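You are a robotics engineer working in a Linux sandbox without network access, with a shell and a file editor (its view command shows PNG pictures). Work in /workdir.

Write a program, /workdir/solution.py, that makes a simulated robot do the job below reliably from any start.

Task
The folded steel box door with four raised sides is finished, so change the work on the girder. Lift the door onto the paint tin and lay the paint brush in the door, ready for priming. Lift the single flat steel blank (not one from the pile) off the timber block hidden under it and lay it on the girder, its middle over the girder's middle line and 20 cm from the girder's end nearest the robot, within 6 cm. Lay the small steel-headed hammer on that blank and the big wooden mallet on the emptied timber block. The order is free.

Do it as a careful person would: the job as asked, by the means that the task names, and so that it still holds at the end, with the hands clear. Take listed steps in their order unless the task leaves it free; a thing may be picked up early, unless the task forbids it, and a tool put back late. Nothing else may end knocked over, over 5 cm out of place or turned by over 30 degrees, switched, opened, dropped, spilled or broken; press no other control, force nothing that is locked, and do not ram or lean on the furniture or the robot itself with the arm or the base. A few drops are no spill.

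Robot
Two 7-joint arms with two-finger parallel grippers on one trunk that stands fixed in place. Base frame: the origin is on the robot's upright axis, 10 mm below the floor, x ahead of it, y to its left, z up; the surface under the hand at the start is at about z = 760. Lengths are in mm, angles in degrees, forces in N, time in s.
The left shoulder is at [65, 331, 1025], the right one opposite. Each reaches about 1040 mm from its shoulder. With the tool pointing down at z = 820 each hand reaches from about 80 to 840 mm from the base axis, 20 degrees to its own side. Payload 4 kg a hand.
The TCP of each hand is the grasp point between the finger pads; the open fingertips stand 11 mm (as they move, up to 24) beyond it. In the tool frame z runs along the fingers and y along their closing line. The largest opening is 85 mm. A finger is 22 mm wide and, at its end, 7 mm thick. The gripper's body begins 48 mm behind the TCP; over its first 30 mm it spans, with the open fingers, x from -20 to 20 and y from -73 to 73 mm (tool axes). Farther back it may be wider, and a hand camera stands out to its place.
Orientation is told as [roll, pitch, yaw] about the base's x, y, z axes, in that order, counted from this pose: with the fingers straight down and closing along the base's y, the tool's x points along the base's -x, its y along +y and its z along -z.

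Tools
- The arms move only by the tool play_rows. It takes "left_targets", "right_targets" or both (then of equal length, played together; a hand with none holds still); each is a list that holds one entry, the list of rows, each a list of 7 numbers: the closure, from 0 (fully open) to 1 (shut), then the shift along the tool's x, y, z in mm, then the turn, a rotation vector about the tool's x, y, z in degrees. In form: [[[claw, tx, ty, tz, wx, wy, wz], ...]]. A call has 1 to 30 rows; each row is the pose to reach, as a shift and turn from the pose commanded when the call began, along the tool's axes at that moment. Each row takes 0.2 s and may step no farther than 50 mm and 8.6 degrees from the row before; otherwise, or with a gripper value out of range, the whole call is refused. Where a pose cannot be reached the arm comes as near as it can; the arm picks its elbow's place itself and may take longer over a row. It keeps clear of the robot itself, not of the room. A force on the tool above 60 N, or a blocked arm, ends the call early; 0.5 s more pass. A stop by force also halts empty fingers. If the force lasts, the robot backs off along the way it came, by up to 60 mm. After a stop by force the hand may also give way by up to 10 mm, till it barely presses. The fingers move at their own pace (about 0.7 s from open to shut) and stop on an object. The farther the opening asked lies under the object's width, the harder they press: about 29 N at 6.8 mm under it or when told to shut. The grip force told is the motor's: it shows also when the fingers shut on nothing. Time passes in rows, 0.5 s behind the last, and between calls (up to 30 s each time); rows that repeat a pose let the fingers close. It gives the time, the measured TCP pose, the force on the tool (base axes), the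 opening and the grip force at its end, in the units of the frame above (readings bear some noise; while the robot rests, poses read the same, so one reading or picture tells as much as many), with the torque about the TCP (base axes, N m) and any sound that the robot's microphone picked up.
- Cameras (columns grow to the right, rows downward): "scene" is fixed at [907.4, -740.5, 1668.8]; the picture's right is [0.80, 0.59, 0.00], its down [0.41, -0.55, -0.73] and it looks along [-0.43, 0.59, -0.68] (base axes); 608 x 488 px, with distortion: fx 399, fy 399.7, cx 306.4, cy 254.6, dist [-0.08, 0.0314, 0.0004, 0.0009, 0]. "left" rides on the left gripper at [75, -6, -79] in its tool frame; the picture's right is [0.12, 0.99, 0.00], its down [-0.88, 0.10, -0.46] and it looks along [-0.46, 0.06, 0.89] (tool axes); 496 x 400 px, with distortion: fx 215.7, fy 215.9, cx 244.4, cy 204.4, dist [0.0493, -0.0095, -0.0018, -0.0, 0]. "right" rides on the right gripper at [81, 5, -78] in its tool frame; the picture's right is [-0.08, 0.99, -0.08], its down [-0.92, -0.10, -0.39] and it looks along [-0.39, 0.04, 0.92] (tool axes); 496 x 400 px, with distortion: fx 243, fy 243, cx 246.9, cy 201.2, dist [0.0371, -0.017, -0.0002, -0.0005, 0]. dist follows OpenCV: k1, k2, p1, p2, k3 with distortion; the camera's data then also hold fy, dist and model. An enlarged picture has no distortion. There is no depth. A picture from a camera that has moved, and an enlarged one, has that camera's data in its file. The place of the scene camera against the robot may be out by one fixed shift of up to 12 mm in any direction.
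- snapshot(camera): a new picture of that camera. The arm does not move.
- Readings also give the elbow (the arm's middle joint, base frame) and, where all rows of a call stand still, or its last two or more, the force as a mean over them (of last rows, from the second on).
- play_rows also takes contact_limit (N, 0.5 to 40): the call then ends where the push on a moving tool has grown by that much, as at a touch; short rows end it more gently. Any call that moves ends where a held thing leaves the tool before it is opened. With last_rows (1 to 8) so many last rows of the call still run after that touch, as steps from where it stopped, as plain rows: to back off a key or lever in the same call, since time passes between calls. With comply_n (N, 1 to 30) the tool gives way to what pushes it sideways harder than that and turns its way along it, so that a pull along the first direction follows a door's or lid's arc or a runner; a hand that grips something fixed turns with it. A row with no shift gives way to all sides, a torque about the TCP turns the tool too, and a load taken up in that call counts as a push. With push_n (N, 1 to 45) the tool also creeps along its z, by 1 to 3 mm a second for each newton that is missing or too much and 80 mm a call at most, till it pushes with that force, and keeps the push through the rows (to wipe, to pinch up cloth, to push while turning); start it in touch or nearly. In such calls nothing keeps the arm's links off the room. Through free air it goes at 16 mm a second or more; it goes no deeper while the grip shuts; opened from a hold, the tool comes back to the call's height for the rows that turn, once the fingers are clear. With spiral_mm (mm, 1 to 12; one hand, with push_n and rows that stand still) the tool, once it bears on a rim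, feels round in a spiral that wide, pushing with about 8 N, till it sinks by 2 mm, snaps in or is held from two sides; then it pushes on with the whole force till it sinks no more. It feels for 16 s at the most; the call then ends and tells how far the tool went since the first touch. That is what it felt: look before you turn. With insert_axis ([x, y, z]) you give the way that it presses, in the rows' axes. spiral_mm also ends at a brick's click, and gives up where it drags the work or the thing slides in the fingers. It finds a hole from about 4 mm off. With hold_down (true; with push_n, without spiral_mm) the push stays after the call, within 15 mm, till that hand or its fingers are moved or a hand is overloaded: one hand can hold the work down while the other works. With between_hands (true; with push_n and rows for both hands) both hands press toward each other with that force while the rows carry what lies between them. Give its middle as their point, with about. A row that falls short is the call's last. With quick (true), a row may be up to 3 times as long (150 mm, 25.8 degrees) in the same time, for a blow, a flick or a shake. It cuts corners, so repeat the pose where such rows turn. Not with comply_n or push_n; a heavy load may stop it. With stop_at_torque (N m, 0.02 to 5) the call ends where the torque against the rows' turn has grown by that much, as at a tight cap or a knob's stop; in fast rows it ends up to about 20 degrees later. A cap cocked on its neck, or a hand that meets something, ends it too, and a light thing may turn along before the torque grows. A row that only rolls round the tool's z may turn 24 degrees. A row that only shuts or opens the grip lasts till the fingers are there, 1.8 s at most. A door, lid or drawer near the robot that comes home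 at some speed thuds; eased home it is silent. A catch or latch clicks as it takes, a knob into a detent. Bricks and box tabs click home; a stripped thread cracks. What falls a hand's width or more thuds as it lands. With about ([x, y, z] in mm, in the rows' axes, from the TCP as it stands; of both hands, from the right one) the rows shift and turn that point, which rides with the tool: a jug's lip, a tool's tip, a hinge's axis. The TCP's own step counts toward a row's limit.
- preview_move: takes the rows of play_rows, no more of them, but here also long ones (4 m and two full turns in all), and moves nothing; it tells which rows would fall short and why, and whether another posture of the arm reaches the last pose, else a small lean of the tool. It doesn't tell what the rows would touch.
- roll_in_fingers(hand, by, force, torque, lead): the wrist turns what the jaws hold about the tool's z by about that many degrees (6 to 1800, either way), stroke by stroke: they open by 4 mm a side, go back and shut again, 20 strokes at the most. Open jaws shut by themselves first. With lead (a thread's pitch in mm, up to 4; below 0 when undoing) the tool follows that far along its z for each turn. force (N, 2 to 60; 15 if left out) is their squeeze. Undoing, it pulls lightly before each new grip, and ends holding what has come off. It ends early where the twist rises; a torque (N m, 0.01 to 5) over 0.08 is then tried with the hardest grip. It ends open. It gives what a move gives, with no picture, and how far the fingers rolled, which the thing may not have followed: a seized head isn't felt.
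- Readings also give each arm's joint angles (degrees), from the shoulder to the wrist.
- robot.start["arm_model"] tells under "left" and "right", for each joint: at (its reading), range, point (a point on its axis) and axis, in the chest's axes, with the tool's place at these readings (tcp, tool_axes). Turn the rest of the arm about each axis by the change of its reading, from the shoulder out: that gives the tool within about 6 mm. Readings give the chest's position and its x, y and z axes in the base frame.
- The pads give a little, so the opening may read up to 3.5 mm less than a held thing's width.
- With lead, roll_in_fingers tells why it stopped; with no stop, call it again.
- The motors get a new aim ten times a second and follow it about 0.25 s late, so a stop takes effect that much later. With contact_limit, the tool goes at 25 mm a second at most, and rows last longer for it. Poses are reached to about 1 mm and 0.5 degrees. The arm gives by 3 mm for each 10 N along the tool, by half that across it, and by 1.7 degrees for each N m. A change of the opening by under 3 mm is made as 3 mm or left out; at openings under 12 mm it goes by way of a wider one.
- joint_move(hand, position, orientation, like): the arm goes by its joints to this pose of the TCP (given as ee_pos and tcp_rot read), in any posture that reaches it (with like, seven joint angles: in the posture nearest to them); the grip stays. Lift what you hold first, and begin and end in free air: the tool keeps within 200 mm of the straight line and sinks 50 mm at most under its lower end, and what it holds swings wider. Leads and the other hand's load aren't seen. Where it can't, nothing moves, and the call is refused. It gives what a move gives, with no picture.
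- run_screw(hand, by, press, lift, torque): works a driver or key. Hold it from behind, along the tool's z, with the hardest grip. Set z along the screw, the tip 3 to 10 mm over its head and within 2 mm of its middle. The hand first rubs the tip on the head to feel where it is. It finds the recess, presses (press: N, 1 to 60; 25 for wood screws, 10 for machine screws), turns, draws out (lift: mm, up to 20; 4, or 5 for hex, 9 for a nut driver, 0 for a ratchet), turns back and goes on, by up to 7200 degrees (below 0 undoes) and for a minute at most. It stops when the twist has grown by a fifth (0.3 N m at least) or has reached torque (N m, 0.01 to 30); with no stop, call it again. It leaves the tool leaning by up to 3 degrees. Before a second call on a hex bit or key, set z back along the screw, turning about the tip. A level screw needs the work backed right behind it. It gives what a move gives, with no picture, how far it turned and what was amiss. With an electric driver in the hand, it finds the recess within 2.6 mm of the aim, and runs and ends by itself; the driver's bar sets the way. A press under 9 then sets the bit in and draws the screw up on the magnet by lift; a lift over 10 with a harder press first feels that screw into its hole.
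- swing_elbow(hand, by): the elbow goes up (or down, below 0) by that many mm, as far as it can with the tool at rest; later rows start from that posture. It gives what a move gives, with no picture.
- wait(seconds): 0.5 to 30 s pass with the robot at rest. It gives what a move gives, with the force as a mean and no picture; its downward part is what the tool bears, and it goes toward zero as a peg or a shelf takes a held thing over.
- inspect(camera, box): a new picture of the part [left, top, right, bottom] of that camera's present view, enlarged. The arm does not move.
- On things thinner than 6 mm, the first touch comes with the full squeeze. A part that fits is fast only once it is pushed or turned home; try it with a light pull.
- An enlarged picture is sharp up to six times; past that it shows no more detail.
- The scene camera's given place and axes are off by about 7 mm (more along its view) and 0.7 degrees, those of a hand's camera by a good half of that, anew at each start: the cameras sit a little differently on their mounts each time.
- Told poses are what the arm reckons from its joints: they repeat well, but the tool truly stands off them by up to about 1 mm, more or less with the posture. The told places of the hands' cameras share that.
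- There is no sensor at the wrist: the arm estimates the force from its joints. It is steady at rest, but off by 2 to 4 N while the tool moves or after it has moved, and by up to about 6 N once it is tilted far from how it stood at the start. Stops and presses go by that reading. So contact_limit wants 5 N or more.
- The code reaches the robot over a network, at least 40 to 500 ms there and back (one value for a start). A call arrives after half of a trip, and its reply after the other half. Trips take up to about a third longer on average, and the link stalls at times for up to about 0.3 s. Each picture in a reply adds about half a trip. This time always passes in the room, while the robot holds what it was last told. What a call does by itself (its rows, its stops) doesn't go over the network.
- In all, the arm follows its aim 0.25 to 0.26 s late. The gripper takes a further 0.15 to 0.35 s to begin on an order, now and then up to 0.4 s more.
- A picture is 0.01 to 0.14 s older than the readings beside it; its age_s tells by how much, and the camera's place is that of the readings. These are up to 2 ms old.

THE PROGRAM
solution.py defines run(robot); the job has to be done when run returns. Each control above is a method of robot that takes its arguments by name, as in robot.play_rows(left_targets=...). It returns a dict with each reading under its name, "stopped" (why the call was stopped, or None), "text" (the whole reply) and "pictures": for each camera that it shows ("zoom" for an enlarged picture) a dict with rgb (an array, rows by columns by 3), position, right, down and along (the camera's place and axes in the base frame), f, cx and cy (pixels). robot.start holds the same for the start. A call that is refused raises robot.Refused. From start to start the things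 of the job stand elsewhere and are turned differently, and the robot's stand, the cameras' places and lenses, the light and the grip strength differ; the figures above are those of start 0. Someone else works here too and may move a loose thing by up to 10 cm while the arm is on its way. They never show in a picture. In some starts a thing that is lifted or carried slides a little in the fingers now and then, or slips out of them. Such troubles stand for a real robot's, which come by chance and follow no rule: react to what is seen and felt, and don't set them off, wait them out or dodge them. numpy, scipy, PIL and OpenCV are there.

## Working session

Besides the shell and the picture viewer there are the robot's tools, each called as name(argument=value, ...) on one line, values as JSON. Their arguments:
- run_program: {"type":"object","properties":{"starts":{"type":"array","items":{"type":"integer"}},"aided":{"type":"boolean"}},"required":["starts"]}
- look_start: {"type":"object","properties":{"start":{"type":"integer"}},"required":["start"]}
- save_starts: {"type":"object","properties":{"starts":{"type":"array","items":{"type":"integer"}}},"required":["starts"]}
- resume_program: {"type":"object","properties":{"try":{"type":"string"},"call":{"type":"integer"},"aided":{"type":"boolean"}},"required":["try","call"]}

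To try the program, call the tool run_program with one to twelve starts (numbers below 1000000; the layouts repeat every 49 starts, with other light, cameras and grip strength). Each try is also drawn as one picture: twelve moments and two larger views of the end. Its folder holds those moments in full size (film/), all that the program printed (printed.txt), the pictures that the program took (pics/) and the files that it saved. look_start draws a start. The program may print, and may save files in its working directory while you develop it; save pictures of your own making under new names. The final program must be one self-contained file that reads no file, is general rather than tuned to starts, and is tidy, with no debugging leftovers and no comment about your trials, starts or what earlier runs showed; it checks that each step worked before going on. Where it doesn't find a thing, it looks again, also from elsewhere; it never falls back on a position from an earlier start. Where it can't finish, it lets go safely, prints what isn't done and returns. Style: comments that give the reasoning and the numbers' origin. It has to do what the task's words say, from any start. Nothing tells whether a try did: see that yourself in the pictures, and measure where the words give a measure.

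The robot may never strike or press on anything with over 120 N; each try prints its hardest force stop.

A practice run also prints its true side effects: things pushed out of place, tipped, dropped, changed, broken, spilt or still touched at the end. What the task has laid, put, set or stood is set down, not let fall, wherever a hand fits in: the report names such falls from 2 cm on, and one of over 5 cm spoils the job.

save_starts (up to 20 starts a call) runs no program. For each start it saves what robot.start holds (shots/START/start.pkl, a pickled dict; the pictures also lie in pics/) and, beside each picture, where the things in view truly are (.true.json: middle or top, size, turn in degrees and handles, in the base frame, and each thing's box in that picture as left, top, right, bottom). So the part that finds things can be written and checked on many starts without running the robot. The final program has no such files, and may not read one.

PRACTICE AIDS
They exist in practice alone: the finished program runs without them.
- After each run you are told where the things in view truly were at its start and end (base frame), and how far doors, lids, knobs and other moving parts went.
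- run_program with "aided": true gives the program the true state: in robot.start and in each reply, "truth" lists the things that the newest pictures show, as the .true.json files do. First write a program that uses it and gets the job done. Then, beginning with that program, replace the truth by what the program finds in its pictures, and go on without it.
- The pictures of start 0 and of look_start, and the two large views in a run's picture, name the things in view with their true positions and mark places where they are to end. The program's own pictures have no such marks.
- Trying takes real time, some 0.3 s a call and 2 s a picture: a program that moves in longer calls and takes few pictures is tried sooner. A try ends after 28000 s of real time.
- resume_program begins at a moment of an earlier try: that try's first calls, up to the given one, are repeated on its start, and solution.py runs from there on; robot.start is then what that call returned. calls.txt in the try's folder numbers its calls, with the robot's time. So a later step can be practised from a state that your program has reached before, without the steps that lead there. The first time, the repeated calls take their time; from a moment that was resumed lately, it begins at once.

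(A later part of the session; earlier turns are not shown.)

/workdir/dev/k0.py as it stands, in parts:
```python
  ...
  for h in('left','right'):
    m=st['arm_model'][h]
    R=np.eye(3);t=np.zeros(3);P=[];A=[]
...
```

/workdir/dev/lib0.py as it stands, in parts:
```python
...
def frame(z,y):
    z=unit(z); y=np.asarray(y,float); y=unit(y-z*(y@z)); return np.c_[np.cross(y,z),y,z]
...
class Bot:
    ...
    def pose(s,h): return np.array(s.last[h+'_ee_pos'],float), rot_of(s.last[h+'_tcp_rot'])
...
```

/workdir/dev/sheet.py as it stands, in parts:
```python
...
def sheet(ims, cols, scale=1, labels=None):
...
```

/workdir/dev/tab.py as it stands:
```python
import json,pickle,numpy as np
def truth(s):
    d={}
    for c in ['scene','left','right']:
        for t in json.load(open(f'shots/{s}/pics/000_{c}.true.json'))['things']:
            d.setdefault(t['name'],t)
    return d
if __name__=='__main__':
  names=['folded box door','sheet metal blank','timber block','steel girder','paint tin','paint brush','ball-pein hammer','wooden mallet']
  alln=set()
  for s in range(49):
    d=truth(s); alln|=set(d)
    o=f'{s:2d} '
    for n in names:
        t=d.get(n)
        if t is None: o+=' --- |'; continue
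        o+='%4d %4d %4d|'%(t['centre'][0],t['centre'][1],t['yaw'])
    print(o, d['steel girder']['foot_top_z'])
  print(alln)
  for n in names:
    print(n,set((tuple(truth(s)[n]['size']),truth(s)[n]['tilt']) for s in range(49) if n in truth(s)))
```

View /workdir/v/sheet.png

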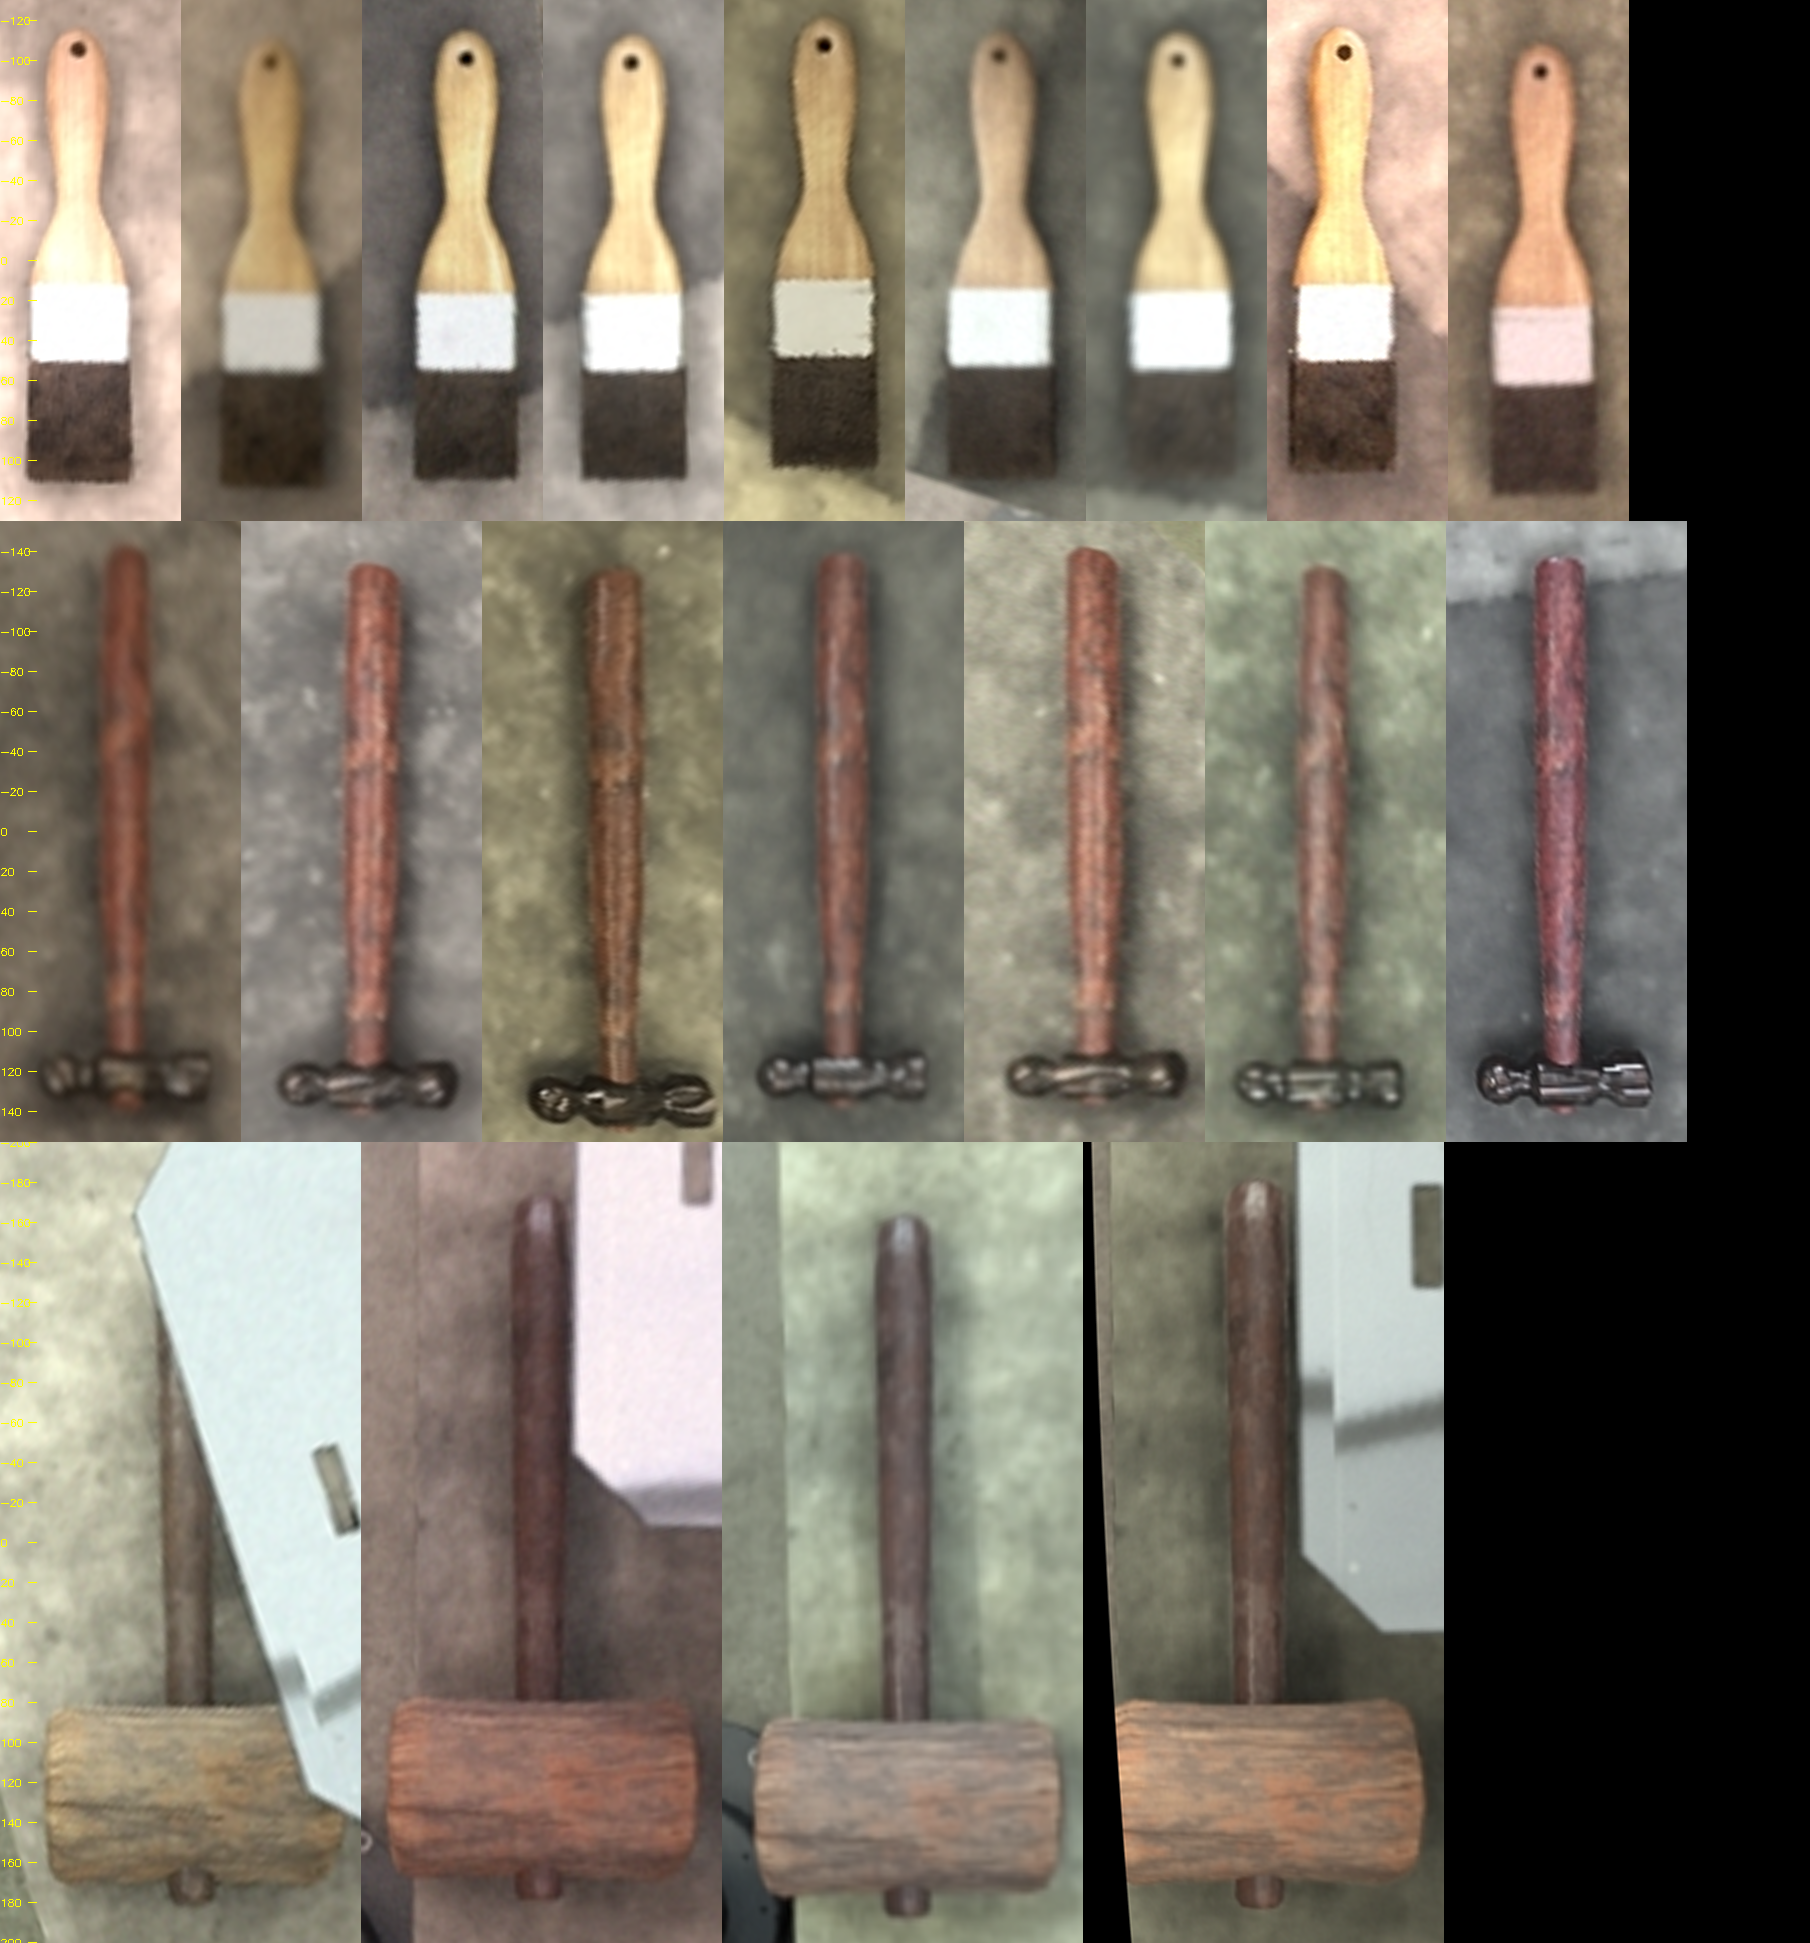

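```bash
cd /workdir; mkdir -p src; cat > src/p1_base.py <<'E'
"""Change the work on the girder: door onto the paint tin, brush into the door, blank onto the
girder, hammer onto the blank, mallet onto the timber block.

Door and blank weigh about 10 N each and can only be taken by a rim, 14 cm or more from their
middle. That lever prises a single gripper open, so both are carried with two hands. The tools are
carried with one. Everything is found by matching outlines in the hand cameras' pictures, every
grip is chosen by checking reach and clearance along the whole way, and every step ends with a look.

Units: mm, degrees, N. Poses are 4 x 4 matrices in the base frame. A thing's own frame lies under its
middle, on the surface that bears it, with x along its length (toward the head of a tool).
"""
import itertools
from collections import namedtuple

import cv2
import numpy as np
from scipy.optimize import least_squares
from scipy.spatial.transform import Rotation

HANDS = ("left", "right")
SIDE = {"left": 1, "right": -1}
X, Y, Z = np.eye(3)

# ---------------------------------------------------------------- the things, as measured
DOOR = (169.0, 138.5)          # half length and half width of the door's floor
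RIM = 46.0                     # height of its sides
FLAP = 58.0                    # a side with its hem, still flat on the blank
CHAMFER = 27.0                 # cut off each outer corner of such a flap
GIRDER_WIDTH = 133.0
BLOCK = (115.0, 60.0)          # half length and half width of the timber block
TRESTLE = 177.0                # girder and block are equally high
TIN_RADIUS, TIN_HEIGHT = 75.0, 158.0
BLANK_FROM_END = 200.0         # asked for by the task, within 60 mm

# Tools. half_widths: (x, half width, height of that outline) from tail to head. grip: where the
# fingers take it, as near the centre of mass as the head allows. balls: (x, y, z, radius) covering it.
Tool = namedtuple("Tool", "half_widths grip mass_at balls")
TOOLS = {
    "brush": Tool(
        half_widths=[(-110, 4, 9), (-104, 11, 9), (-90, 15, 9), (-70, 14, 9), (-35, 11, 9), (-22, 12, 9),
                     (-5, 20, 10), (15, 24, 12), (53, 25, 12), (110, 25, 10)],
        grip=-32, mass_at=10,
        balls=[(x, 0, 9, 16) for x in (-95, -65, -35)] + [(x, y, 9, 15) for x in (5, 35, 65, 97) for y in (-12, 12)]),
    "hammer": Tool(
        half_widths=[(-137, 10, 11), (-125, 12.5, 11), (-40, 13, 11), (40, 12, 12), (100, 9, 12), (112, 9, 13),
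                     (113, 41, 13), (136, 41, 13)],
        grip=82, mass_at=88,
        balls=[(x, 0, 12, 14) for x in range(-125, 126, 25)] + [(124, y, 13, 15) for y in (-30, 30)]),
    "mallet": Tool(
        half_widths=[(-178, 6, 16), (-168, 13, 16), (-140, 14.5, 18), (0, 13, 30), (87, 11, 38), (88, 70, 42),
                     (130, 74, 42), (172, 70, 42), (173, 11, 45), (182, 11, 45)],
        grip=64, mass_at=100,
        balls=[(x, 0, 30 + 0.088 * x, 16) for x in range(-165, 80, 30)] + [(130, y, 42, 46) for y in (-40, 0, 40)]),
}


def blank_outline():
    """The cross-shaped outline of the flat blank, as a closed polygon."""
    a, b = DOOR
    corner = [(a + FLAP, b - CHAMFER), (a + FLAP - CHAMFER, b), (a, b), (a, b + FLAP - CHAMFER), (a - CHAMFER, b + FLAP)]
    half = corner + [(-x, y) for x, y in corner[::-1]]
    return np.array(half + [(-x, -y) for x, y in half])


class Setback(Exception):
    """A step did not go as planned; the message says what was seen or felt."""


# ---------------------------------------------------------------- poses
def shift(x=0.0, y=0.0, z=0.0):
    """Pure translations; the arguments may be arrays."""
    offset = np.stack(np.broadcast_arrays(x, y, z), -1)
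    T = np.tile(np.eye(4), offset.shape[:-1] + (1, 1))
    T[..., :3, 3] = offset
    return T


def spin(axis, degrees):
    """Pure rotations about a unit axis; the angle may be an array."""
    angle = np.radians(np.asarray(degrees, float))[..., None, None]
    K = np.zeros((4, 4))
    K[:3, :3] = np.cross(np.eye(3), axis)
    return np.eye(4) + np.sin(angle) * K + (1 - np.cos(angle)) * (K @ K)


def lying(x, y, z, yaw):
    return shift(x, y, z) @ spin(Z, yaw)


def yaw_of(T):
    return np.degrees(np.arctan2(T[..., 1, 0], T[..., 0, 0]))


def wrapped(degrees):
    return (degrees + 180) % 360 - 180


def carried(T, points):
    """Points (n, 3) given in the frames T (..., 4, 4), as (..., n, 3) in the base frame."""
    return np.asarray(points, float) @ np.swapaxes(T[..., :3, :3], -1, -2) + T[..., None, :3, 3]


def seen_from(T, other):
    return np.linalg.inv(T) @ other


def between(A, B, share):
    """The pose that lies this share of the straight way from A to B."""
    turn = Rotation.from_matrix(A[:3, :3].T @ B[:3, :3]).as_rotvec()
    T = shift(*(A[:3, 3] + share * (B[:3, 3] - A[:3, 3])))
    T[:3, :3] = A[:3, :3] @ Rotation.from_rotvec(share * turn).as_matrix()
    return T


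def distance(A, B):
    """How far apart two poses are, as (mm, degrees)."""
    turn = Rotation.from_matrix(A[:3, :3].T @ B[:3, :3]).magnitude()
    return np.linalg.norm(A[:3, 3] - B[:3, 3]), np.degrees(turn)


DOWN = np.diag([-1.0, 1.0, -1.0, 1.0])     # the tool at roll = pitch = yaw = 0


def pointing(yaw, lean, camera_ahead=False):
    """The tool pointing down, its tip swung toward the heading `yaw` by `lean`; it closes across that heading."""
    return spin(Z, yaw) @ spin(Y, -np.asarray(lean)) @ DOWN @ spin(Z, 180.0 * np.asarray(camera_ahead))


def combinations(*choices):
    """Every combination of the given values, as one array for each argument."""
    return [grid.ravel() for grid in np.meshgrid(*choices, indexing="ij")]


def inside(polygon, points):
    """Signed distance of points (..., 2) from a polygon's outline, positive within."""
    a, edge = polygon, np.roll(polygon, -1, 0) - polygon
    to = points[..., None, :] - a
    along = np.clip((to * edge).sum(-1) / (edge * edge).sum(-1), 0, 1)
    gap = np.linalg.norm(to - along[..., None] * edge, axis=-1).min(-1)
    straddles = (to[..., 1] < 0) != (to[..., 1] < edge[:, 1])
    ahead = (to[..., 0] * edge[:, 1] - to[..., 1] * edge[:, 0]) * edge[:, 1] < 0
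    return np.where((straddles & ahead).sum(-1) % 2, gap, -gap)


# ---------------------------------------------------------------- obstacles
# An upright prism: a rectangle of half sizes `half` about the origin of `frame`, grown by `radius`,
# between the heights `low` and `high` of that frame.
Solid = namedtuple("Solid", "frame half radius low high")

# The robot's mast and the two arm bases, each with 20 mm to spare since the arm halts short of them.
OWN_BODY = [Solid(shift(), (0, 0), 50, 0, 1800)] + [Solid(shift(60, y), (0, 0), 70, 0, 1090) for y in (330, -330)]


def solids_of(name, T):
    """The prisms that cover a thing at the pose T."""
    a, b = DOOR
    if name == "door":
        return ([Solid(T @ shift(0, s * b), (a, 1), 0, 0, RIM) for s in (1, -1)]
                + [Solid(T @ shift(s * a), (1, b), 0, 0, RIM) for s in (1, -1)])
    if name == "door floor":
        return [Solid(T, DOOR, 0, 0, 1)]
    if name == "blank":
        return [Solid(T, (a + FLAP - 12, b - 12), 12, 0, 1), Solid(T, (a - 12, b + FLAP - 12), 12, 0, 1)]
    if name == "girder":      # its frame lies under its near end
        return [Solid(T @ shift(800), (800, GIRDER_WIDTH / 2), 0, 0, TRESTLE)]
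    if name == "block":
        return [Solid(T, BLOCK, 0, 0, TRESTLE)]
    if name == "tin":         # 6 mm more for its bail
        return [Solid(T, (0, 0), TIN_RADIUS + 6, 0, TIN_HEIGHT)]
    if name == "mallet":
        return [Solid(T @ shift(130), (42, 72), 0, 0, 84), Solid(T @ shift(-45), (120, 0), 14, 0, 48)]
    if name == "hammer":
        return [Solid(T @ shift(124), (0, 30), 13, 0, 26), Solid(T, (125, 0), 13, 0, 25)]
    return [Solid(T, (95, 10), 15, 0, 17)]


def clearance(points, radii, solids):
    """Least gap between balls at points (..., n, 3) and the solids, as (...)."""
    least = np.full(points.shape[:-2], 999.0)
    for solid in solids:
        local = (points - solid.frame[:3, 3]) @ solid.frame[:3, :3]
        dx, dy = np.abs(local[..., 0]) - solid.half[0], np.abs(local[..., 1]) - solid.half[1]
        side = np.hypot(np.maximum(dx, 0), np.maximum(dy, 0)) + np.minimum(np.maximum(dx, dy), 0) - solid.radius
        over = np.maximum(local[..., 2] - solid.high, solid.low - local[..., 2])
        gap = np.hypot(np.maximum(side, 0), np.maximum(over, 0)) + np.minimum(np.maximum(side, over), 0)
        least = np.minimum(least, (gap - radii).min(-1))
    return least


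def hand_balls(opening):
    """(x, y, z, radius) in the tool frame: first the two finger tips, then links, body, camera and wrist."""
    g = opening / 2
    pairs = [(0, g + 5, 11, 12), (0, g + 9, -10, 14), (0, 0.55 * g + 24, -32, 20), (0, 0.24 * g + 43, -60, 22),
             (62, 25, -160, 26)]
    middle = [(0, 0, -70, 24), (0, 0, -105, 41), (-36, 0, -111, 25), (84, 0, -102, 28), (55, 0, -118, 18),
              (0, 0, -150, 46), (0, 0, -200, 46), (0, 0, -250, 46), (0, 0, -310, 56)]
    return np.array([(x, s * y, z, r) for x, y, z, r in pairs for s in (1, -1)] + middle, float)


def balls_clearance(T, balls, solids):
    balls = np.asarray(balls, float)
    return clearance(carried(T, balls[:, :3]), balls[:, 3], solids)


# ---------------------------------------------------------------- the arms' reach
# Link lengths from robot.start["arm_model"]. Its 12 mm side offsets are left out: these postures only
# rank the choices and seed joint_move, and the robot's own preview has the last word.
UPPER_ARM, FOREARM, WRIST_TO_TCP = 420.8, 314.4, 309.5
SHOULDER = {"left": np.array([60.0, 330.0, 1025.0]), "right": np.array([60.0, -330.0, 1025.0])}
JOINT_SIGNS = {"left": np.array([-1, 1, 1, 1, 1, 1, 1]), "right": np.array([1, 1, -1, 1, -1, 1, -1])}
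FOLDED, STRETCHED = 245.0, 735.0           # shoulder to wrist, with the elbow at its two stops


def arm_posture(hand, T, swivel):
    """Joint angles for the tool poses T, the elbow swung out of the upright by `swivel`.

    Also gives wrist and elbow, from the shoulder. Joint 6 is taken positive."""
    wrist = T[..., :3, 3] - WRIST_TO_TCP * T[..., :3, 2] - SHOULDER[hand]
    span = np.linalg.norm(wrist, axis=-1, keepdims=True)
    toward = wrist / span
    foot = np.clip((span ** 2 + UPPER_ARM ** 2 - FOREARM ** 2) / (2 * span), -UPPER_ARM + 1, UPPER_ARM - 1)
    up = Z - toward * toward[..., 2:]
    up /= np.linalg.norm(up, axis=-1, keepdims=True)
    out = np.cos(np.radians(swivel)) * up + np.sin(np.radians(swivel)) * np.cross(toward, up)
    elbow = foot * toward + np.sqrt(UPPER_ARM ** 2 - foot ** 2) * out

    def bearing(v):
        flat = np.hypot(v[..., 0], v[..., 1])
        return np.degrees(np.arctan2(v[..., 1], v[..., 0])), np.degrees(np.arctan2(flat, v[..., 2]))

    q1, q2 = bearing(elbow)
    leans_back = (elbow[..., :2] * wrist[..., :2]).sum(-1) < 0
    q1, q2 = wrapped(q1 + 180 * leans_back), np.where(leans_back, -q2, q2)
    upper = (spin(Z, q1) @ spin(Y, q2))[..., :3, :3]
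    q3, q4 = bearing(((wrist - elbow)[..., None, :] @ upper)[..., 0, :])
    fore = upper @ (spin(Z, q3) @ spin(Y, q4))[..., :3, :3]
    rest = np.swapaxes(fore, -1, -2) @ T[..., :3, :3] * [-1, -1, 1]
    q5, q6 = bearing(rest[..., :, 2])
    q7 = np.degrees(np.arctan2(rest[..., 2, 1], -rest[..., 2, 0]))
    return np.stack([q1, q2, q3, q4, q5, q6, q7], -1) * JOINT_SIGNS[hand], wrist, elbow


def arm_room(hand, ways, swivels=(0, -30, 30)):
    """How much room the arm has left along each way (n, steps, 4, 4), and the posture to begin it in.

    Room is in mm of reach or of gap to the robot's own body; a degree of a joint's range counts as 3 mm."""
    best, posture = np.full(len(ways), -np.inf), np.zeros((len(ways), 7))
    own = balls_clearance(ways, hand_balls(40)[8:], OWN_BODY).min(-1)
    others = [body for body in OWN_BODY if body.frame[1, 3] * SIDE[hand] <= 0]
    for swivel in swivels:
        q, wrist, elbow = arm_posture(hand, ways, swivel)
        span = np.linalg.norm(wrist, axis=-1)
        links = SHOULDER[hand] + np.stack([0.6 * elbow, elbow, (elbow + wrist) / 2], -2)
        room = np.min([STRETCHED - span, span - FOLDED, 3 * (117 - q[..., 5]), clearance(links, 50, others)], (0, 2))
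        room = np.minimum(room, own)
        for flipped in (0, 1):      # the wrist has two ways to the same pose
            q_way = q * [1, 1, 1, 1, 1, 1 - 2 * flipped, 1] + np.array([0, 0, 0, 0, 180, 0, 180]) * flipped
            q_way = np.unwrap(wrapped(q_way), period=360, axis=1)
            turning = 3 * (175 - np.abs(q_way[..., [0, 4, 6]]).max((1, 2)))
            # An upright elbow is preferred, and a wrist whose rolling joints stay far from their stops.
            total = np.minimum(room, turning) - 0.1 * abs(swivel) + 0.01 * turning
            better = total > best
            best[better], posture[better] = total[better], q_way[better, 0]
    return best, posture


def unease(room):
    """The cost of having only this much room: negligible from 50 mm on, steep below 10."""
    return 60 * np.exp(-np.maximum(room, -150) / 14)
E
cat > src/p2_plan.py <<'E'


# ---------------------------------------------------------------- planning the carries
# One hand's share of a carry. grip: the tool's pose in the thing's frame. approach: poses from free air
# into the grip. retreat: the way out again, in the thing's frame. posture: joint angles to begin in.
Hold = namedtuple("Hold", "grip approach retreat posture")
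# way: the thing's poses from where it lies to where it is set down. goal: where it is to end.
Carry = namedtuple("Carry", "cost room holds way goal")

SHEET_OPENING = 34.0       # fingers apart round a sheet: 15 mm a side for errors of sight
SHEET_LIFT = 45.0          # clears girder, block and tin even with a droop of 5 degrees
TOOL_OPENING = 70.0        # 22 mm a side round a handle
FINGER_TIP, FINGER_HALF_WIDTH = 24.0, 11.0


def obstacles(things, *without):
    """The solids of all known things but those named."""
    names = [name for name in things if name not in without]
    floor = solids_of("door floor", things["door"]) if "door" in names and "door floor" not in without else []
    return floor + [solid for name in names for solid in solids_of(name, things[name])]


def level_way(start, goal, lift, bulge=0.0, steps=4):
    """Up by `lift`, across while turning (bowed away from the robot by `bulge`) and down onto the goal."""
    share = np.linspace(0, 1, steps + 1)
    place = start[:3, 3] + share[:, None] * (goal[:3, 3] - start[:3, 3])
    yaw = yaw_of(start) + share * wrapped(yaw_of(goal) - yaw_of(start))
    height = max(start[2, 3], goal[2, 3]) + lift
    across = lying(place[:, 0] + bulge * np.sin(np.pi * share), place[:, 1], height, yaw)
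    return np.concatenate([start[None], across, goal[None]])


def tip_below_tcp(lean):
    lean = np.radians(np.abs(lean))
    return FINGER_TIP * np.cos(lean) + FINGER_HALF_WIDTH * np.sin(lean)


def door_grips(hand):
    """Pinches from above on this hand's long side of the door, and their places along that side.

    Leaning the tool lengthens the arm's reach. The hand's body then comes down toward the rim behind the
    fingers, so a leaning pinch sits higher, and beyond 45 degrees only where the body is past the door's end."""
    along, lean, ahead = combinations(np.arange(-135, 136, 15.0), (-15, 0, 15, 25, 35, 45, 55), (False, True))
    height = np.maximum(5 + tip_below_tcp(lean), np.interp(lean, (35, 45), (30, 36)))
    to_end = DOOR[0] + along
    over_end_rim = height - RIM + (to_end * np.cos(np.radians(lean)) - 20) / np.sin(np.radians(np.maximum(lean, 1)))
    usable = (over_end_rim > 4) & (ahead | (lean <= 25)) & ((lean <= 45) | (to_end <= 65))
    grips = shift(along, SIDE[hand] * (DOOR[1] - 0.5), height) @ pointing(0, lean, ahead)
    return grips[usable], along[usable], lean[usable]


def plan_door(door, goal, things):
    """Two pinches that bring the door from where it lies to the goal.

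    The left arm cannot reach every place of the tin. Then the door is set down on the tin short of the goal,
    toward the left shoulder, and the right hand draws it the rest of the way."""
    toward_left = (SHOULDER["left"] - goal[:3, 3]) * [1, 1, 0]
    toward_left /= np.linalg.norm(toward_left)
    solids = obstacles(things, "door")
    best = None
    for short in (0, 25, 50, 75, 100, 125, 150):
        way = level_way(door, shift(*(short * toward_left)) @ goal, SHEET_LIFT)
        rated = {}
        for hand in HANDS:
            grips, along, lean = door_grips(hand)
            # In and out along the fingers, a little back toward the robot so that the reach does not grow.
            above = shift(-45, 0, 25) @ grips @ shift(z=-75)
            clear = grips @ shift(z=-75)
            end = goal if hand == "right" else way[-1]
            poses = [door @ above, door @ clear, *(T @ grips for T in way), end @ grips, end @ clear]
            poses = np.stack(poses, 1)
            room, posture = arm_room(hand, poses)
            room = np.minimum(room, 20 + balls_clearance(poses, hand_balls(SHEET_OPENING), solids).min(-1))
            rated[hand] = unease(room) + 0.12 * np.abs(lean), room, along, grips, poses, posture
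        # The weight hangs best on the line between the hands; 40 mm off it asks 5 N of each grip.
        off_line = np.abs(rated["left"][2][:, None] + rated["right"][2]) / 2
        cost = rated["left"][0][:, None] + rated["right"][0] + 0.006 * off_line ** 2 + 0.5 * short
        picks = dict(zip(HANDS, np.unravel_index(cost.argmin(), cost.shape)))
        if best is None or cost.min() < best.cost:
            holds = {}
            for hand, i in picks.items():
                grips, poses, posture = rated[hand][3:]
                holds[hand] = Hold(grips[i], [*poses[i, :3]], [grips[i] @ shift(z=-75)], posture[i])
            best = Carry(cost.min(), min(rated[hand][1][i] for hand, i in picks.items()), holds, way, goal)
        if best.cost < 0.5 * (short + 25):
            break
    return best


def blank_grips(hand):
    """Level grips on this hand's near corner of the blank, each with its way out, in the blank's frame.

    The far corners are out of reach, and girder, block and door leave no room for a hand at the sides."""
    s, outline = SIDE[hand], blank_outline()
    x, y, heading = combinations(np.arange(-160, -59, 10.0), np.arange(125, 190, 10.0), np.arange(-20, 91, 10.0))
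    # The fingers close along the upright, and the camera is on the side away from the sheet.
    grips = shift(x, s * y, 0.5) @ spin(Z, -s * heading) @ spin(Y, 90) @ spin(Z, 90 * s)
    pad = [(u, 0, w) for u in (-11, 11) for w in (-10, 22)]
    fingers = [(u, 0, w) for u in (-20, 20) for w in (-40, -20)] + pad
    corners = np.array([(-46, -200), (-55, -130), (-55, -92), (-38, -78), (-20, -76), (-20, -48), (20, -48),
                        (20, -76), (105, -76), (105, -125)], float)
    body = [(u, 0, w) for a, b in zip(corners, corners[1:]) for u, w in np.linspace(a, b, 4)]

    def depth(T, points):
        return inside(outline, carried(T, points)[..., :2])

    grips = grips[(depth(grips, pad).min(-1) > 1) & (depth(grips, body).max(-1) < -8)]
    pairs = []
    for bearing in (0, 35, 70):        # out along the fingers, or more to the side
        step = -(spin(Z, -s * bearing) @ grips)[:, :3, 2]
        way_out = shift(*np.moveaxis(step[:, None] * np.arange(10, 141, 10.0)[:, None], -1, 0)) @ grips[:, None]
        free = depth(way_out, fingers).max(-1) < -15
        first = free.argmax(-1)
        usable = free.any(-1) & (depth(way_out, body).max((-1, -2)) < -7)
        pairs.append(np.stack([grips, way_out[np.arange(len(grips)), first]], 1)[usable])
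    return np.concatenate(pairs)


class BlankPlanner:
    """Plans the blank's carry. What does not depend on the door is worked out once, so that many places
    of the door can be weighed against the room they leave for the blank and the hands."""

    HOVER = shift(z=130)

    def __init__(self, things):
        self.start = things["blank"]
        self.solids = obstacles(things, "blank", "door")
        self.balls = hand_balls(SHEET_OPENING)
        # Of the 60 mm allowed, up to 30 are spent on room for the hands; the rest is kept for errors.
        dx, dy, yaw = combinations((-20, 0, 15, 28), (-12, 0, 12), np.arange(-40, 41, 10.0))
        self.goals = things["girder"] @ lying(BLANK_FROM_END + dx, dy, TRESTLE, yaw)
        self.goal_cost = 0.25 * np.abs(dx) + 0.5 * np.abs(dy) + 0.2 * np.abs(yaw)
        self.grips, self.cost, self.room = {}, {}, {}
        for hand in HANDS:
            grips = blank_grips(hand)
            room = self.room_at(hand, self.start, grips)
            # A hand 10 mm nearer the middle has about 1 N less to hold against the sheet's lever.
            lever = -0.3 * grips[:, 0, 0, 3]
            keep = self.varied(grips, unease(room) + lever)
            self.grips[hand] = grips[keep]
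            self.room[hand] = np.array([np.minimum(room[keep], self.room_at(hand, goal, grips[keep])) for goal in self.goals])
            self.cost[hand] = lever[keep]

    @staticmethod
    def varied(grips, cost):
        """The cheapest few grips of each heading and way out."""
        way_out = grips[:, 1, :2, 3] - grips[:, 0, :2, 3]
        kinds = np.round(np.c_[grips[:, 0, :2, 2], way_out / np.linalg.norm(way_out, axis=1, keepdims=True)], 2)
        kind = np.unique(kinds, axis=0, return_inverse=True)[1].ravel()
        keep = []
        for k in range(kind.max() + 1):
            same = np.flatnonzero(kind == k)
            same = same[np.argsort(cost[same])]
            keep += [*same[np.unique(np.linspace(0, len(same) - 1, 4).astype(int))]]
        return np.array(keep)

    def room_at(self, hand, blank, grips):
        poses = blank @ np.concatenate([grips, self.HOVER @ grips[:, 1:]], 1)
        gap = balls_clearance(poses[:, :2], self.balls, self.solids).min(-1)
        return np.minimum(arm_room(hand, poses, (0,))[0], 5 + gap)

    def plan(self, door):
        """The best carry with the door at this pose."""
        door_solids = [Solid(door, DOOR, 0, 0, RIM)]
        outline = blank_outline()
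        rim = [(*p, 0, 0) for a, b in zip(outline, np.roll(outline, -1, 0)) for p in np.linspace(a, b, 6)[:-1]]
        sheet_room = 10 + balls_clearance(self.goals, rim, door_solids)
        room, cost = {}, {}
        for hand in HANDS:
            poses = self.goals[:, None, None] @ self.grips[hand]
            room[hand] = np.minimum(self.room[hand], 5 + balls_clearance(poses, self.balls, door_solids).min(-1))
            cost[hand] = unease(room[hand]) + self.cost[hand]
        fixed = self.goal_cost + unease(sheet_room)
        at_least = fixed + cost["left"].min(1) + cost["right"].min(1)
        best = None
        for g, bulge in itertools.product(np.argsort(at_least)[:12], (0, 60, 120)):
            if best is not None and at_least[g] + 0.05 * bulge > best.cost:
                continue
            way = level_way(self.start, self.goals[g], SHEET_LIFT + 15, bulge, 6)
            total, least, holds = fixed[g] + 0.05 * bulge, sheet_room[g], {}
            for hand in HANDS:
                few = np.argsort(cost[hand][g])[:25]
                grip, out = self.grips[hand][few, 0], self.grips[hand][few, 1]
                poses = np.stack([way[0] @ self.HOVER @ out, way[0] @ out, *(T @ grip for T in way),
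                                  way[-1] @ out, way[-1] @ self.HOVER @ out], 1)
                whole, posture = arm_room(hand, poses)
                whole = np.minimum(whole, room[hand][g, few])
                whole = np.minimum(whole, 5 + balls_clearance(poses[:, 3:-3], self.balls, door_solids + self.solids).min(-1))
                price = unease(whole) + self.cost[hand][few]
                i = price.argmin()
                total, least = total + price[i], min(least, whole[i])
                holds[hand] = Hold(grip[i], [*poses[i, :3]], [out[i], self.HOVER @ out[i]], posture[i])
            if best is None or total < best.cost:
                best = Carry(total, least, holds, way, self.goals[g])
        return best


def door_goals(things):
    """Poses of the door on the tin, and what each costs. Its turn is free. It is set off the tin's middle, away
    from the girder, only for room, and by no more than half the lid's radius."""
    tin, along = things["tin"], yaw_of(things["girder"])
    yaw, off = combinations(np.arange(-48, 25, 8.0), (0, 18, 36))
    goals = lying(*tin[:3, 3], along) @ lying(0, -off, TIN_HEIGHT, yaw)
    return goals, 0.1 * np.abs(yaw) + 0.035 * off ** 2


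def choose_door_carry(things):
    """The door's carry that is easiest together with the blank's carry after it."""
    planner = BlankPlanner(things) if "blank" in things else None
    goals, costs = door_goals(things)
    best, best_cost = None, np.inf
    floor = planner.plan(shift(z=-1000)).cost if planner else 0
    for i in np.argsort(costs):
        if costs[i] + floor > best_cost:
            break
        carry = plan_door(things["door"], goals[i], things)
        if costs[i] + carry.cost + floor > best_cost:
            continue
        total = costs[i] + carry.cost + (planner.plan(goals[i]).cost if planner else 0)
        if total < best_cost:
            best, best_cost = carry, total
    return best
E
cat > dev/off.py <<'E'
import sys,time; sys.path.insert(0,'dev')
import glob
for f in sorted(glob.glob('src/p[12]*.py')): exec(open(f).read())
from tab import truth
np.set_printoptions(precision=0,suppress=True,linewidth=200)
def things_of(d):
    z=d['steel girder']['foot_top_z'][0]; th={}
    for k,n,dz,dy in(('door','folded box door',177,90),('blank','sheet metal blank',177,90),('block','timber block',0,90),('girder','steel girder',0,90),('tin','paint tin',0,0),('brush','paint brush',0,0),('hammer','ball-pein hammer',0,0),('mallet','wooden mallet',0,0)):
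        th[k]=lying(*d[n]['centre'][:2],z+dz,d[n]['yaw']+dy)
    th['girder']=th['door']@shift(-170,0,-177)
    return th
def gd(T): return np.r_[T[:2,3],np.degrees(np.arctan2(T[1,2],T[0,2]))]
if __name__=='__main__':
  for s in [int(a) for a in sys.argv[1:]] or range(49):
    th=things_of(truth(s)); t=time.time()
    c=choose_door_carry(th); t1=time.time()-t
    th['door']=c.goal; b=BlankPlanner(th).plan(c.goal)
    g=seen_from(th['girder'],b.goal)
    print(s,'%.0fs door c%.0f r%.0f yaw%.0f off%.0f short%.0f'%(t1,c.cost,c.room,yaw_of(c.goal)-yaw_of(th['girder']),np.linalg.norm((c.goal-th['tin'])[:2,3]),distance(c.goal,c.way[-1])[0]),*[np.r_[h.grip[0,3],np.degrees(np.arcsin(h.grip[0,2]))] for h in c.holds.values()],
      '| blank c%.0f r%.0f'%(b.cost,b.room),np.r_[g[:2,3],yaw_of(g)],*[gd(h.grip) for h in b.holds.values()],flush=True)
E
python3 dev/off.py 0 6 12 28 30 41 42 15
```

```text
0 2s door c14 r44 yaw0 off0 short0 [-90.  45.] [75. 35.] | blank c171 r2 [215. -12.   0.] [-160.  125.  -40.] [-160. -135.   30.]
6 3s door c11 r45 yaw0 off0 short0 [60. 45.] [-75.  15.] | blank c152 r8 [200.  12.   0.] [-160.  135.  -30.] [-150. -165.   50.]
12 13s door c77 r25 yaw-24 off0 short100 [-105.   55.] [90. 45.] | blank c123 r17 [180.   0.   0.] [-160.  135.  -30.] [-140. -175.    0.]
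28 13s door c76 r26 yaw-32 off0 short100 [-105.   55.] [105.  45.] | blank c147 r6 [200.  -0.  10.] [-150.  145.  -50.] [-140. -175.   30.]
30 6s door c8 r53 yaw-8 off0 short0 [120.  45.] [-135.    0.] | blank c186 r-4 [200.   0. -10.] [-140.  175.    0.] [-140. -175.   30.]
41 4s door c15 r43 yaw0 off0 short0 [-45.  45.] [45. 45.] | blank c125 r17 [180.   0.  -0.] [-160.  135.  -30.] [-150. -165.   40.]
42 6s door c9 r44 yaw-24 off18 short0 [-45.  45.] [45.  0.] | blank c269 r-6 [228.  12. -20.] [-60. 175. -70.] [-150. -155.   80.]
15 3s door c12 r44 yaw8 off0 short0 [-60.  45.] [60. 25.] | blank c157 r8 [200.  12.  -0.] [-160.  135.  -30.] [-140. -175.    0.]
```

```bash
cd /workdir
cat > dev/t4.py <<'E'
import sys; sys.path.insert(0,'dev')
from off import *
for s in [int(a) for a in sys.argv[1:]]:
    th=things_of(truth(s)); c=choose_door_carry(th); th['door']=c.goal; b=BlankPlanner(th).plan(c.goal)
    print(s,b.room)
    for h,H in b.holds.items():
        P=np.array([*H.approach[:2],*(T@H.grip for T in b.way),*(b.way[-1]@r for r in H.retreat)])
        q,w,e=arm_posture(h,P,0)
        print(h,'span',np.linalg.norm(w,axis=-1),'q6',q[:,5],'post',H.posture)
        print('   own',balls_clearance(P,hand_balls(40)[8:],OWN_BODY),'room',arm_room(h,P[None])[0])
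        for n in th:
            if n!='blank':
                g=balls_clearance(P,hand_balls(34),solids_of(n,th[n]))
                if g.min()<30: print('   ',n,g)
E
python3 dev/t4.py 0 30 42
```

```text
0 2.4375970233197037
left span [540. 546. 506. 499. 444. 392. 347. 312. 289. 281. 294. 264. 252.] q6 [112. 106. 100. 103.  98.  93.  91.  90.  91.  93.  98.  96.  89.] post [-87.  50.   0.  87. -64. 112.  52.]
   own [329. 329. 317. 317. 284. 262. 220. 184. 161. 154. 154. 123. 123.] room [9.]
    block [170. 135.  57.  67.  28.  14.   1.  18.  10.  41.  30.  -3.  88.]
    girder [503. 491. 427. 429. 360. 293. 227. 162. 100.  43.  27.  79. 130.]
right span [455. 462. 551. 544. 488. 435. 388. 348. 318. 303. 314. 301. 291.] q6 [ 67.  78.  69.  66.  70.  74.  79.  84.  89.  91. 100. 102.  81.] post [ 49.  50. -41. 105. -38. -85. -47.]
   own [101. 101.  31.  31.  99. 117. 131. 164. 191. 175. 175. 161. 161.] room [31.]
    door [372. 359. 454. 455. 386. 317. 249. 181. 116.  57.  51.  21.  65.]
    girder [134.  91. 119. 131. 100.  61.  27.  14.  21.  72.  63. 161. 193.]
30 -3.936748098019148
left span [454. 461. 470. 462. 420. 382. 349. 323. 306. 300. 312. 264. 253.] q6 [ 89.  89.  86.  85.  85.  86.  87.  89.  90.  91.  98. 104.  87.] post [ -81.   43.    0.  105.   88.  -89. -122.]
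   own [327. 327. 335. 335. 293. 254. 221. 195. 179. 173. 173. 123. 123.] room [9.]
    block [167. 130. 104. 110.  50.   7.  -8.  -9.  26.  24.  -6.  -9. 104.]
right span [552. 558. 613. 608. 558. 510. 463. 418. 374. 334. 344. 288. 277.] q6 [ 67.  73.  67.  65.  68.  72.  75.  79.  83.  87.  93. 101.  84.] post [ 80.  51.   0.  84. -65. -67. -50.]
   own [ 26.  26.  17.  17.  53.  95. 129. 118. 119. 133. 133. 110. 110.] room [19.]
    door [280. 262. 296. 298. 241. 185. 132.  84.  51.  32.  22.  12.  69.]
    girder [152. 113.  90. 105.  88.  41.  28.  22.  27.  75.  66. 115. 155.]
    mallet [154.  24.  32.  88.  84.  85. 102. 141. 190. 241. 211. 256. 312.]
42 -5.609951841668902
left span [631. 638. 543. 536. 524. 522. 531. 550. 580. 618. 624. 722. 716.] q6 [119. 115. 107. 110. 107. 105. 103. 101.  99.  98.  97. 101. 102.] post [-70.  65. -34.  63. -48. 104.  29.]
   own [410. 410. 310. 310. 314. 329. 355. 390. 432. 480. 480. 570. 570.] room [13.]
    block [189. 157.  93. 100.  48.  20.  -9.  -9.  -8.  29. -10.  77. 141.]
right span [255. 272. 323. 310. 282. 263. 251. 249. 255. 269. 284. 279. 263.] q6 [ 89. 103.  98.  92.  95.  97.  97.  96.  94.  92.  94.  88.  90.] post [ 26.  35.   0. 143.  54. -89. -92.]
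   own [127. 127. 181. 181. 153. 133. 122. 120. 126. 140. 140. 135. 135.] room [6.]
    door [189. 166. 186. 188. 169. 142. 106.  62.  31.   9. -12.  -3.  69.]
    girder [ 95.  -1.  17.  31.  26.  20.  25.  10.   5.  27.  -6.  64. 120.]
    mallet [157.  33.  24.  84.  85. 100. 132. 168. 207. 251. 227. 270. 327.]
```

```bash
cd /workdir; python3 - <<'E'
s=open('src/p2_plan.py').read()
a=s.index('def blank_grips'); b=s.index('def door_goals')
new='''def blank_grips(hand):
    """Level grips on this hand's side of the blank, each with its way out, in the blank's frame."""
    s, outline = SIDE[hand], blank_outline()
    x, y, heading = combinations(np.r_[-170:-90:10, -90:151:30], np.arange(115, 190, 10.0), np.arange(-20, 101, 10.0))
    # The fingers close along the upright, and the camera is on the side away from the sheet.
    grips = shift(x, s * y, 0.5) @ spin(Z, -s * heading) @ spin(Y, 90) @ spin(Z, 90 * s)
    pad = [(u, 0, w) for u in (-11, 11) for w in (-10, 22)]
    fingers = [(u, 0, w) for u in (-20, 20) for w in (-40, -20)] + pad
    corners = np.array([(-46, -200), (-55, -130), (-55, -92), (-38, -78), (-20, -76), (-20, -48), (20, -48),
                        (20, -76), (105, -76), (105, -125)], float)
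    body = [(u, 0, w) for a, b in zip(corners, corners[1:]) for u, w in np.linspace(a, b, 4)]

    def depth(T, points):
        return inside(outline, carried(T, points)[..., :2])

    grips = grips[(depth(grips, pad).min(-1) > 1) & (depth(grips, body).max(-1) < -8)]
    pairs = []
    for bearing in (-35, 0, 35, 70):        # out along the fingers, or askew
        step = -(spin(Z, -s * bearing) @ grips)[:, :3, 2]
        way_out = shift(*np.moveaxis(step[:, None] * np.arange(10, 131, 10.0)[:, None], -1, 0)) @ grips[:, None]
        free = depth(way_out, fingers).max(-1) < -13
        first = free.argmax(-1)
        grazes = np.logical_or.accumulate(depth(way_out, body).max(-1) > -7, 1)
        rows = np.arange(len(grips))
        pairs.append(np.stack([grips, way_out[rows, first]], 1)[free.any(-1) & ~grazes[rows, first]])
    return np.concatenate(pairs)


class BlankPlanner:
    """Plans the blank's carry. Girder, block and door leave little room for level hands, so they mostly take the
    two near corners. What does not depend on the door is worked out once, so that many places of the door can be
    weighed against the room they leave."""

    HOVER = shift(z=110)
    LIFT = 95.0             # a level hand reaches 69 mm below its fingers, and passes over block and girder

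    def __init__(self, things):
        self.start = things["blank"]
        self.solids = obstacles(things, "blank", "door")
        self.balls = hand_balls(SHEET_OPENING)
        # Of the 60 mm allowed, up to 33 are spent on room for the hands; the rest is kept for errors.
        dx, dy, yaw = combinations((-28, -14, 0, 14, 28), (-16, 0, 16), np.arange(-30, 41, 7.5))
        self.goals = things["girder"] @ lying(BLANK_FROM_END + dx, dy, TRESTLE, yaw)
        self.goal_cost = 0.012 * dx ** 2 + 0.03 * dy ** 2 + 0.15 * np.abs(yaw)
        self.grips, self.lever, self.gap, self.reach = {}, {}, {}, {}
        for hand in HANDS:
            grips = blank_grips(hand)
            gap, reach = self.room_at(hand, self.start, grips, (0, -30, 30))
            # A hand 20 mm nearer the middle takes about 1 N off what each grip holds against the sheet's lever.
            lever = 0.3 * np.maximum(-grips[:, 0, 0, 3], 0)
            keep = np.argsort(unease(np.minimum(gap, reach)))
            keep = keep[:max(60, (np.minimum(gap, reach) > 12).sum())]
            at_goals = np.array([self.room_at(hand, goal, grips[keep], (0,)) for goal in self.goals])
            self.grips[hand], self.lever[hand] = grips[keep], lever[keep]
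            self.gap[hand] = np.minimum(gap[keep], at_goals[:, 0])
            self.reach[hand] = np.minimum(reach[keep], at_goals[:, 1])

    def room_at(self, hand, blank, grips, swivels):
        """Room to the obstacles, and the arm's room, for these grips and their ways out."""
        poses = blank @ grips
        return gap_room(poses, self.balls, self.solids), arm_room(hand, poses, swivels)[0]

    def plan(self, door):
        """The best carry with the door at this pose."""
        door_solids = [Solid(door, DOOR, 0, 0, RIM)]
        outline = blank_outline()
        rim = [(*p, 0, 0) for a, b in zip(outline, np.roll(outline, -1, 0)) for p in np.linspace(a, b, 6)[:-1]]
        sheet_room = gap_room(self.goals[:, None], rim, door_solids)
        cost = {}
        for hand in HANDS:
            gap = self.gap[hand]
            if hand == "right":
                gap = np.minimum(gap, [gap_room(goal @ self.grips[hand], self.balls, door_solids) for goal in self.goals])
            cost[hand] = unease(np.minimum(gap, self.reach[hand])) + self.lever[hand]
        fixed = self.goal_cost + unease(sheet_room)
        at_least = fixed + cost["left"].min(1) + cost["right"].min(1)
        best = None
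        for g, bulge in itertools.product(np.argsort(at_least)[:15], (0, 60, 120)):
            if best is not None and at_least[g] + 0.05 * bulge > best.cost:
                continue
            way = level_way(self.start, self.goals[g], self.LIFT, bulge, 6)
            total, least, holds = fixed[g] + 0.05 * bulge, sheet_room[g], {}
            for hand in HANDS:
                few = np.argsort(cost[hand][g])[:30]
                grip, out = self.grips[hand][few, 0], self.grips[hand][few, 1]
                poses = np.stack([way[0] @ self.HOVER @ out, way[0] @ out, *(T @ grip for T in way),
                                  way[-1] @ out, way[-1] @ self.HOVER @ out], 1)
                room, posture = arm_room(hand, poses)
                room = np.minimum(room, gap_room(poses, self.balls, door_solids + self.solids))
                price = unease(room) + self.lever[hand][few]
                i = price.argmin()
                total, least = total + price[i], min(least, room[i])
                holds[hand] = Hold(grip[i], [*poses[i, :3]], [out[i], self.HOVER @ out[i]], posture[i])
            if best is None or total < best.cost:
                best = Carry(total, least, holds, way, self.goals[g])
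        return best


'''
s=s[:a]+new+s[b:]
s=s.replace("room = np.minimum(room, 20 + balls_clearance(poses, hand_balls(SHEET_OPENING), solids).min(-1))","room = np.minimum(room, gap_room(poses, hand_balls(SHEET_OPENING), solids))")
open('src/p2_plan.py','w').write(s)
s=open('src/p1_base.py').read()
s=s.replace('''def unease(room):''','''def gap_room(ways, balls, solids):
    """The least gap to the solids along each way, on the scale of arm_room. The things' places are known to a few
    mm, so a mm of gap is worth two of reach; the balls stand about 3 mm proud of what they cover."""
    return 6 + 2 * balls_clearance(ways, balls, solids).min(-1)


def unease(room):''')
open('src/p1_base.py','w').write(s)
E
time python3 dev/off.py 0 6 12 28 30 41 42 15
```

```text
0 6s door c11 r51 yaw-16 off0 short0 [-60.  45.] [60. 35.] | blank c105 r15 [200.   0.   0.] [-160.  125.  -50.] [-120. -165.   40.]
6 5s door c10 r54 yaw8 off0 short0 [30. 45.] [-30.  25.] | blank c99 r23 [214.   0.   0.] [-150.  135.  -40.] [-110. -175.   40.]
12 13s door c75 r29 yaw-32 off0 short100 [-105.   55.] [75. 45.] | blank c76 r23 [186.  -0.  23.] [-60. 175. -60.] [-130. -165.   10.]
28 16s door c75 r26 yaw-32 off0 short100 [-105.   55.] [120.  45.] | blank c84 r21 [200. -16.  30.] [-30. 175. -60.] [-140. -155.   20.]
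30 9s door c8 r66 yaw-16 off18 short0 [75. 45.] [-75.  15.] | blank c140 r11 [214. -16.  -7.] [-170.  115.  -40.] [-140. -165.   30.]
41 5s door c13 r53 yaw-8 off0 short0 [-45.  45.] [30. 45.] | blank c89 r31 [200.   0.  -0.] [-160.  125.  -40.] [-110. -175.   40.]
42 8s door c8 r54 yaw-16 off18 short0 [-45.  45.] [30.  0.] | blank c121 r4 [172.  16. -15.] [ 90. 175. -70.] [-150. -155.   80.]
15 6s door c9 r52 yaw0 off0 short0 [ 0. 45.] [ 0. 15.] | blank c115 r29 [200. -16.  -7.] [-170.  115.  -40.] [-140. -175.    0.]
real	1m27.972s
user	1m24.974s
sys	0m2.928s
```

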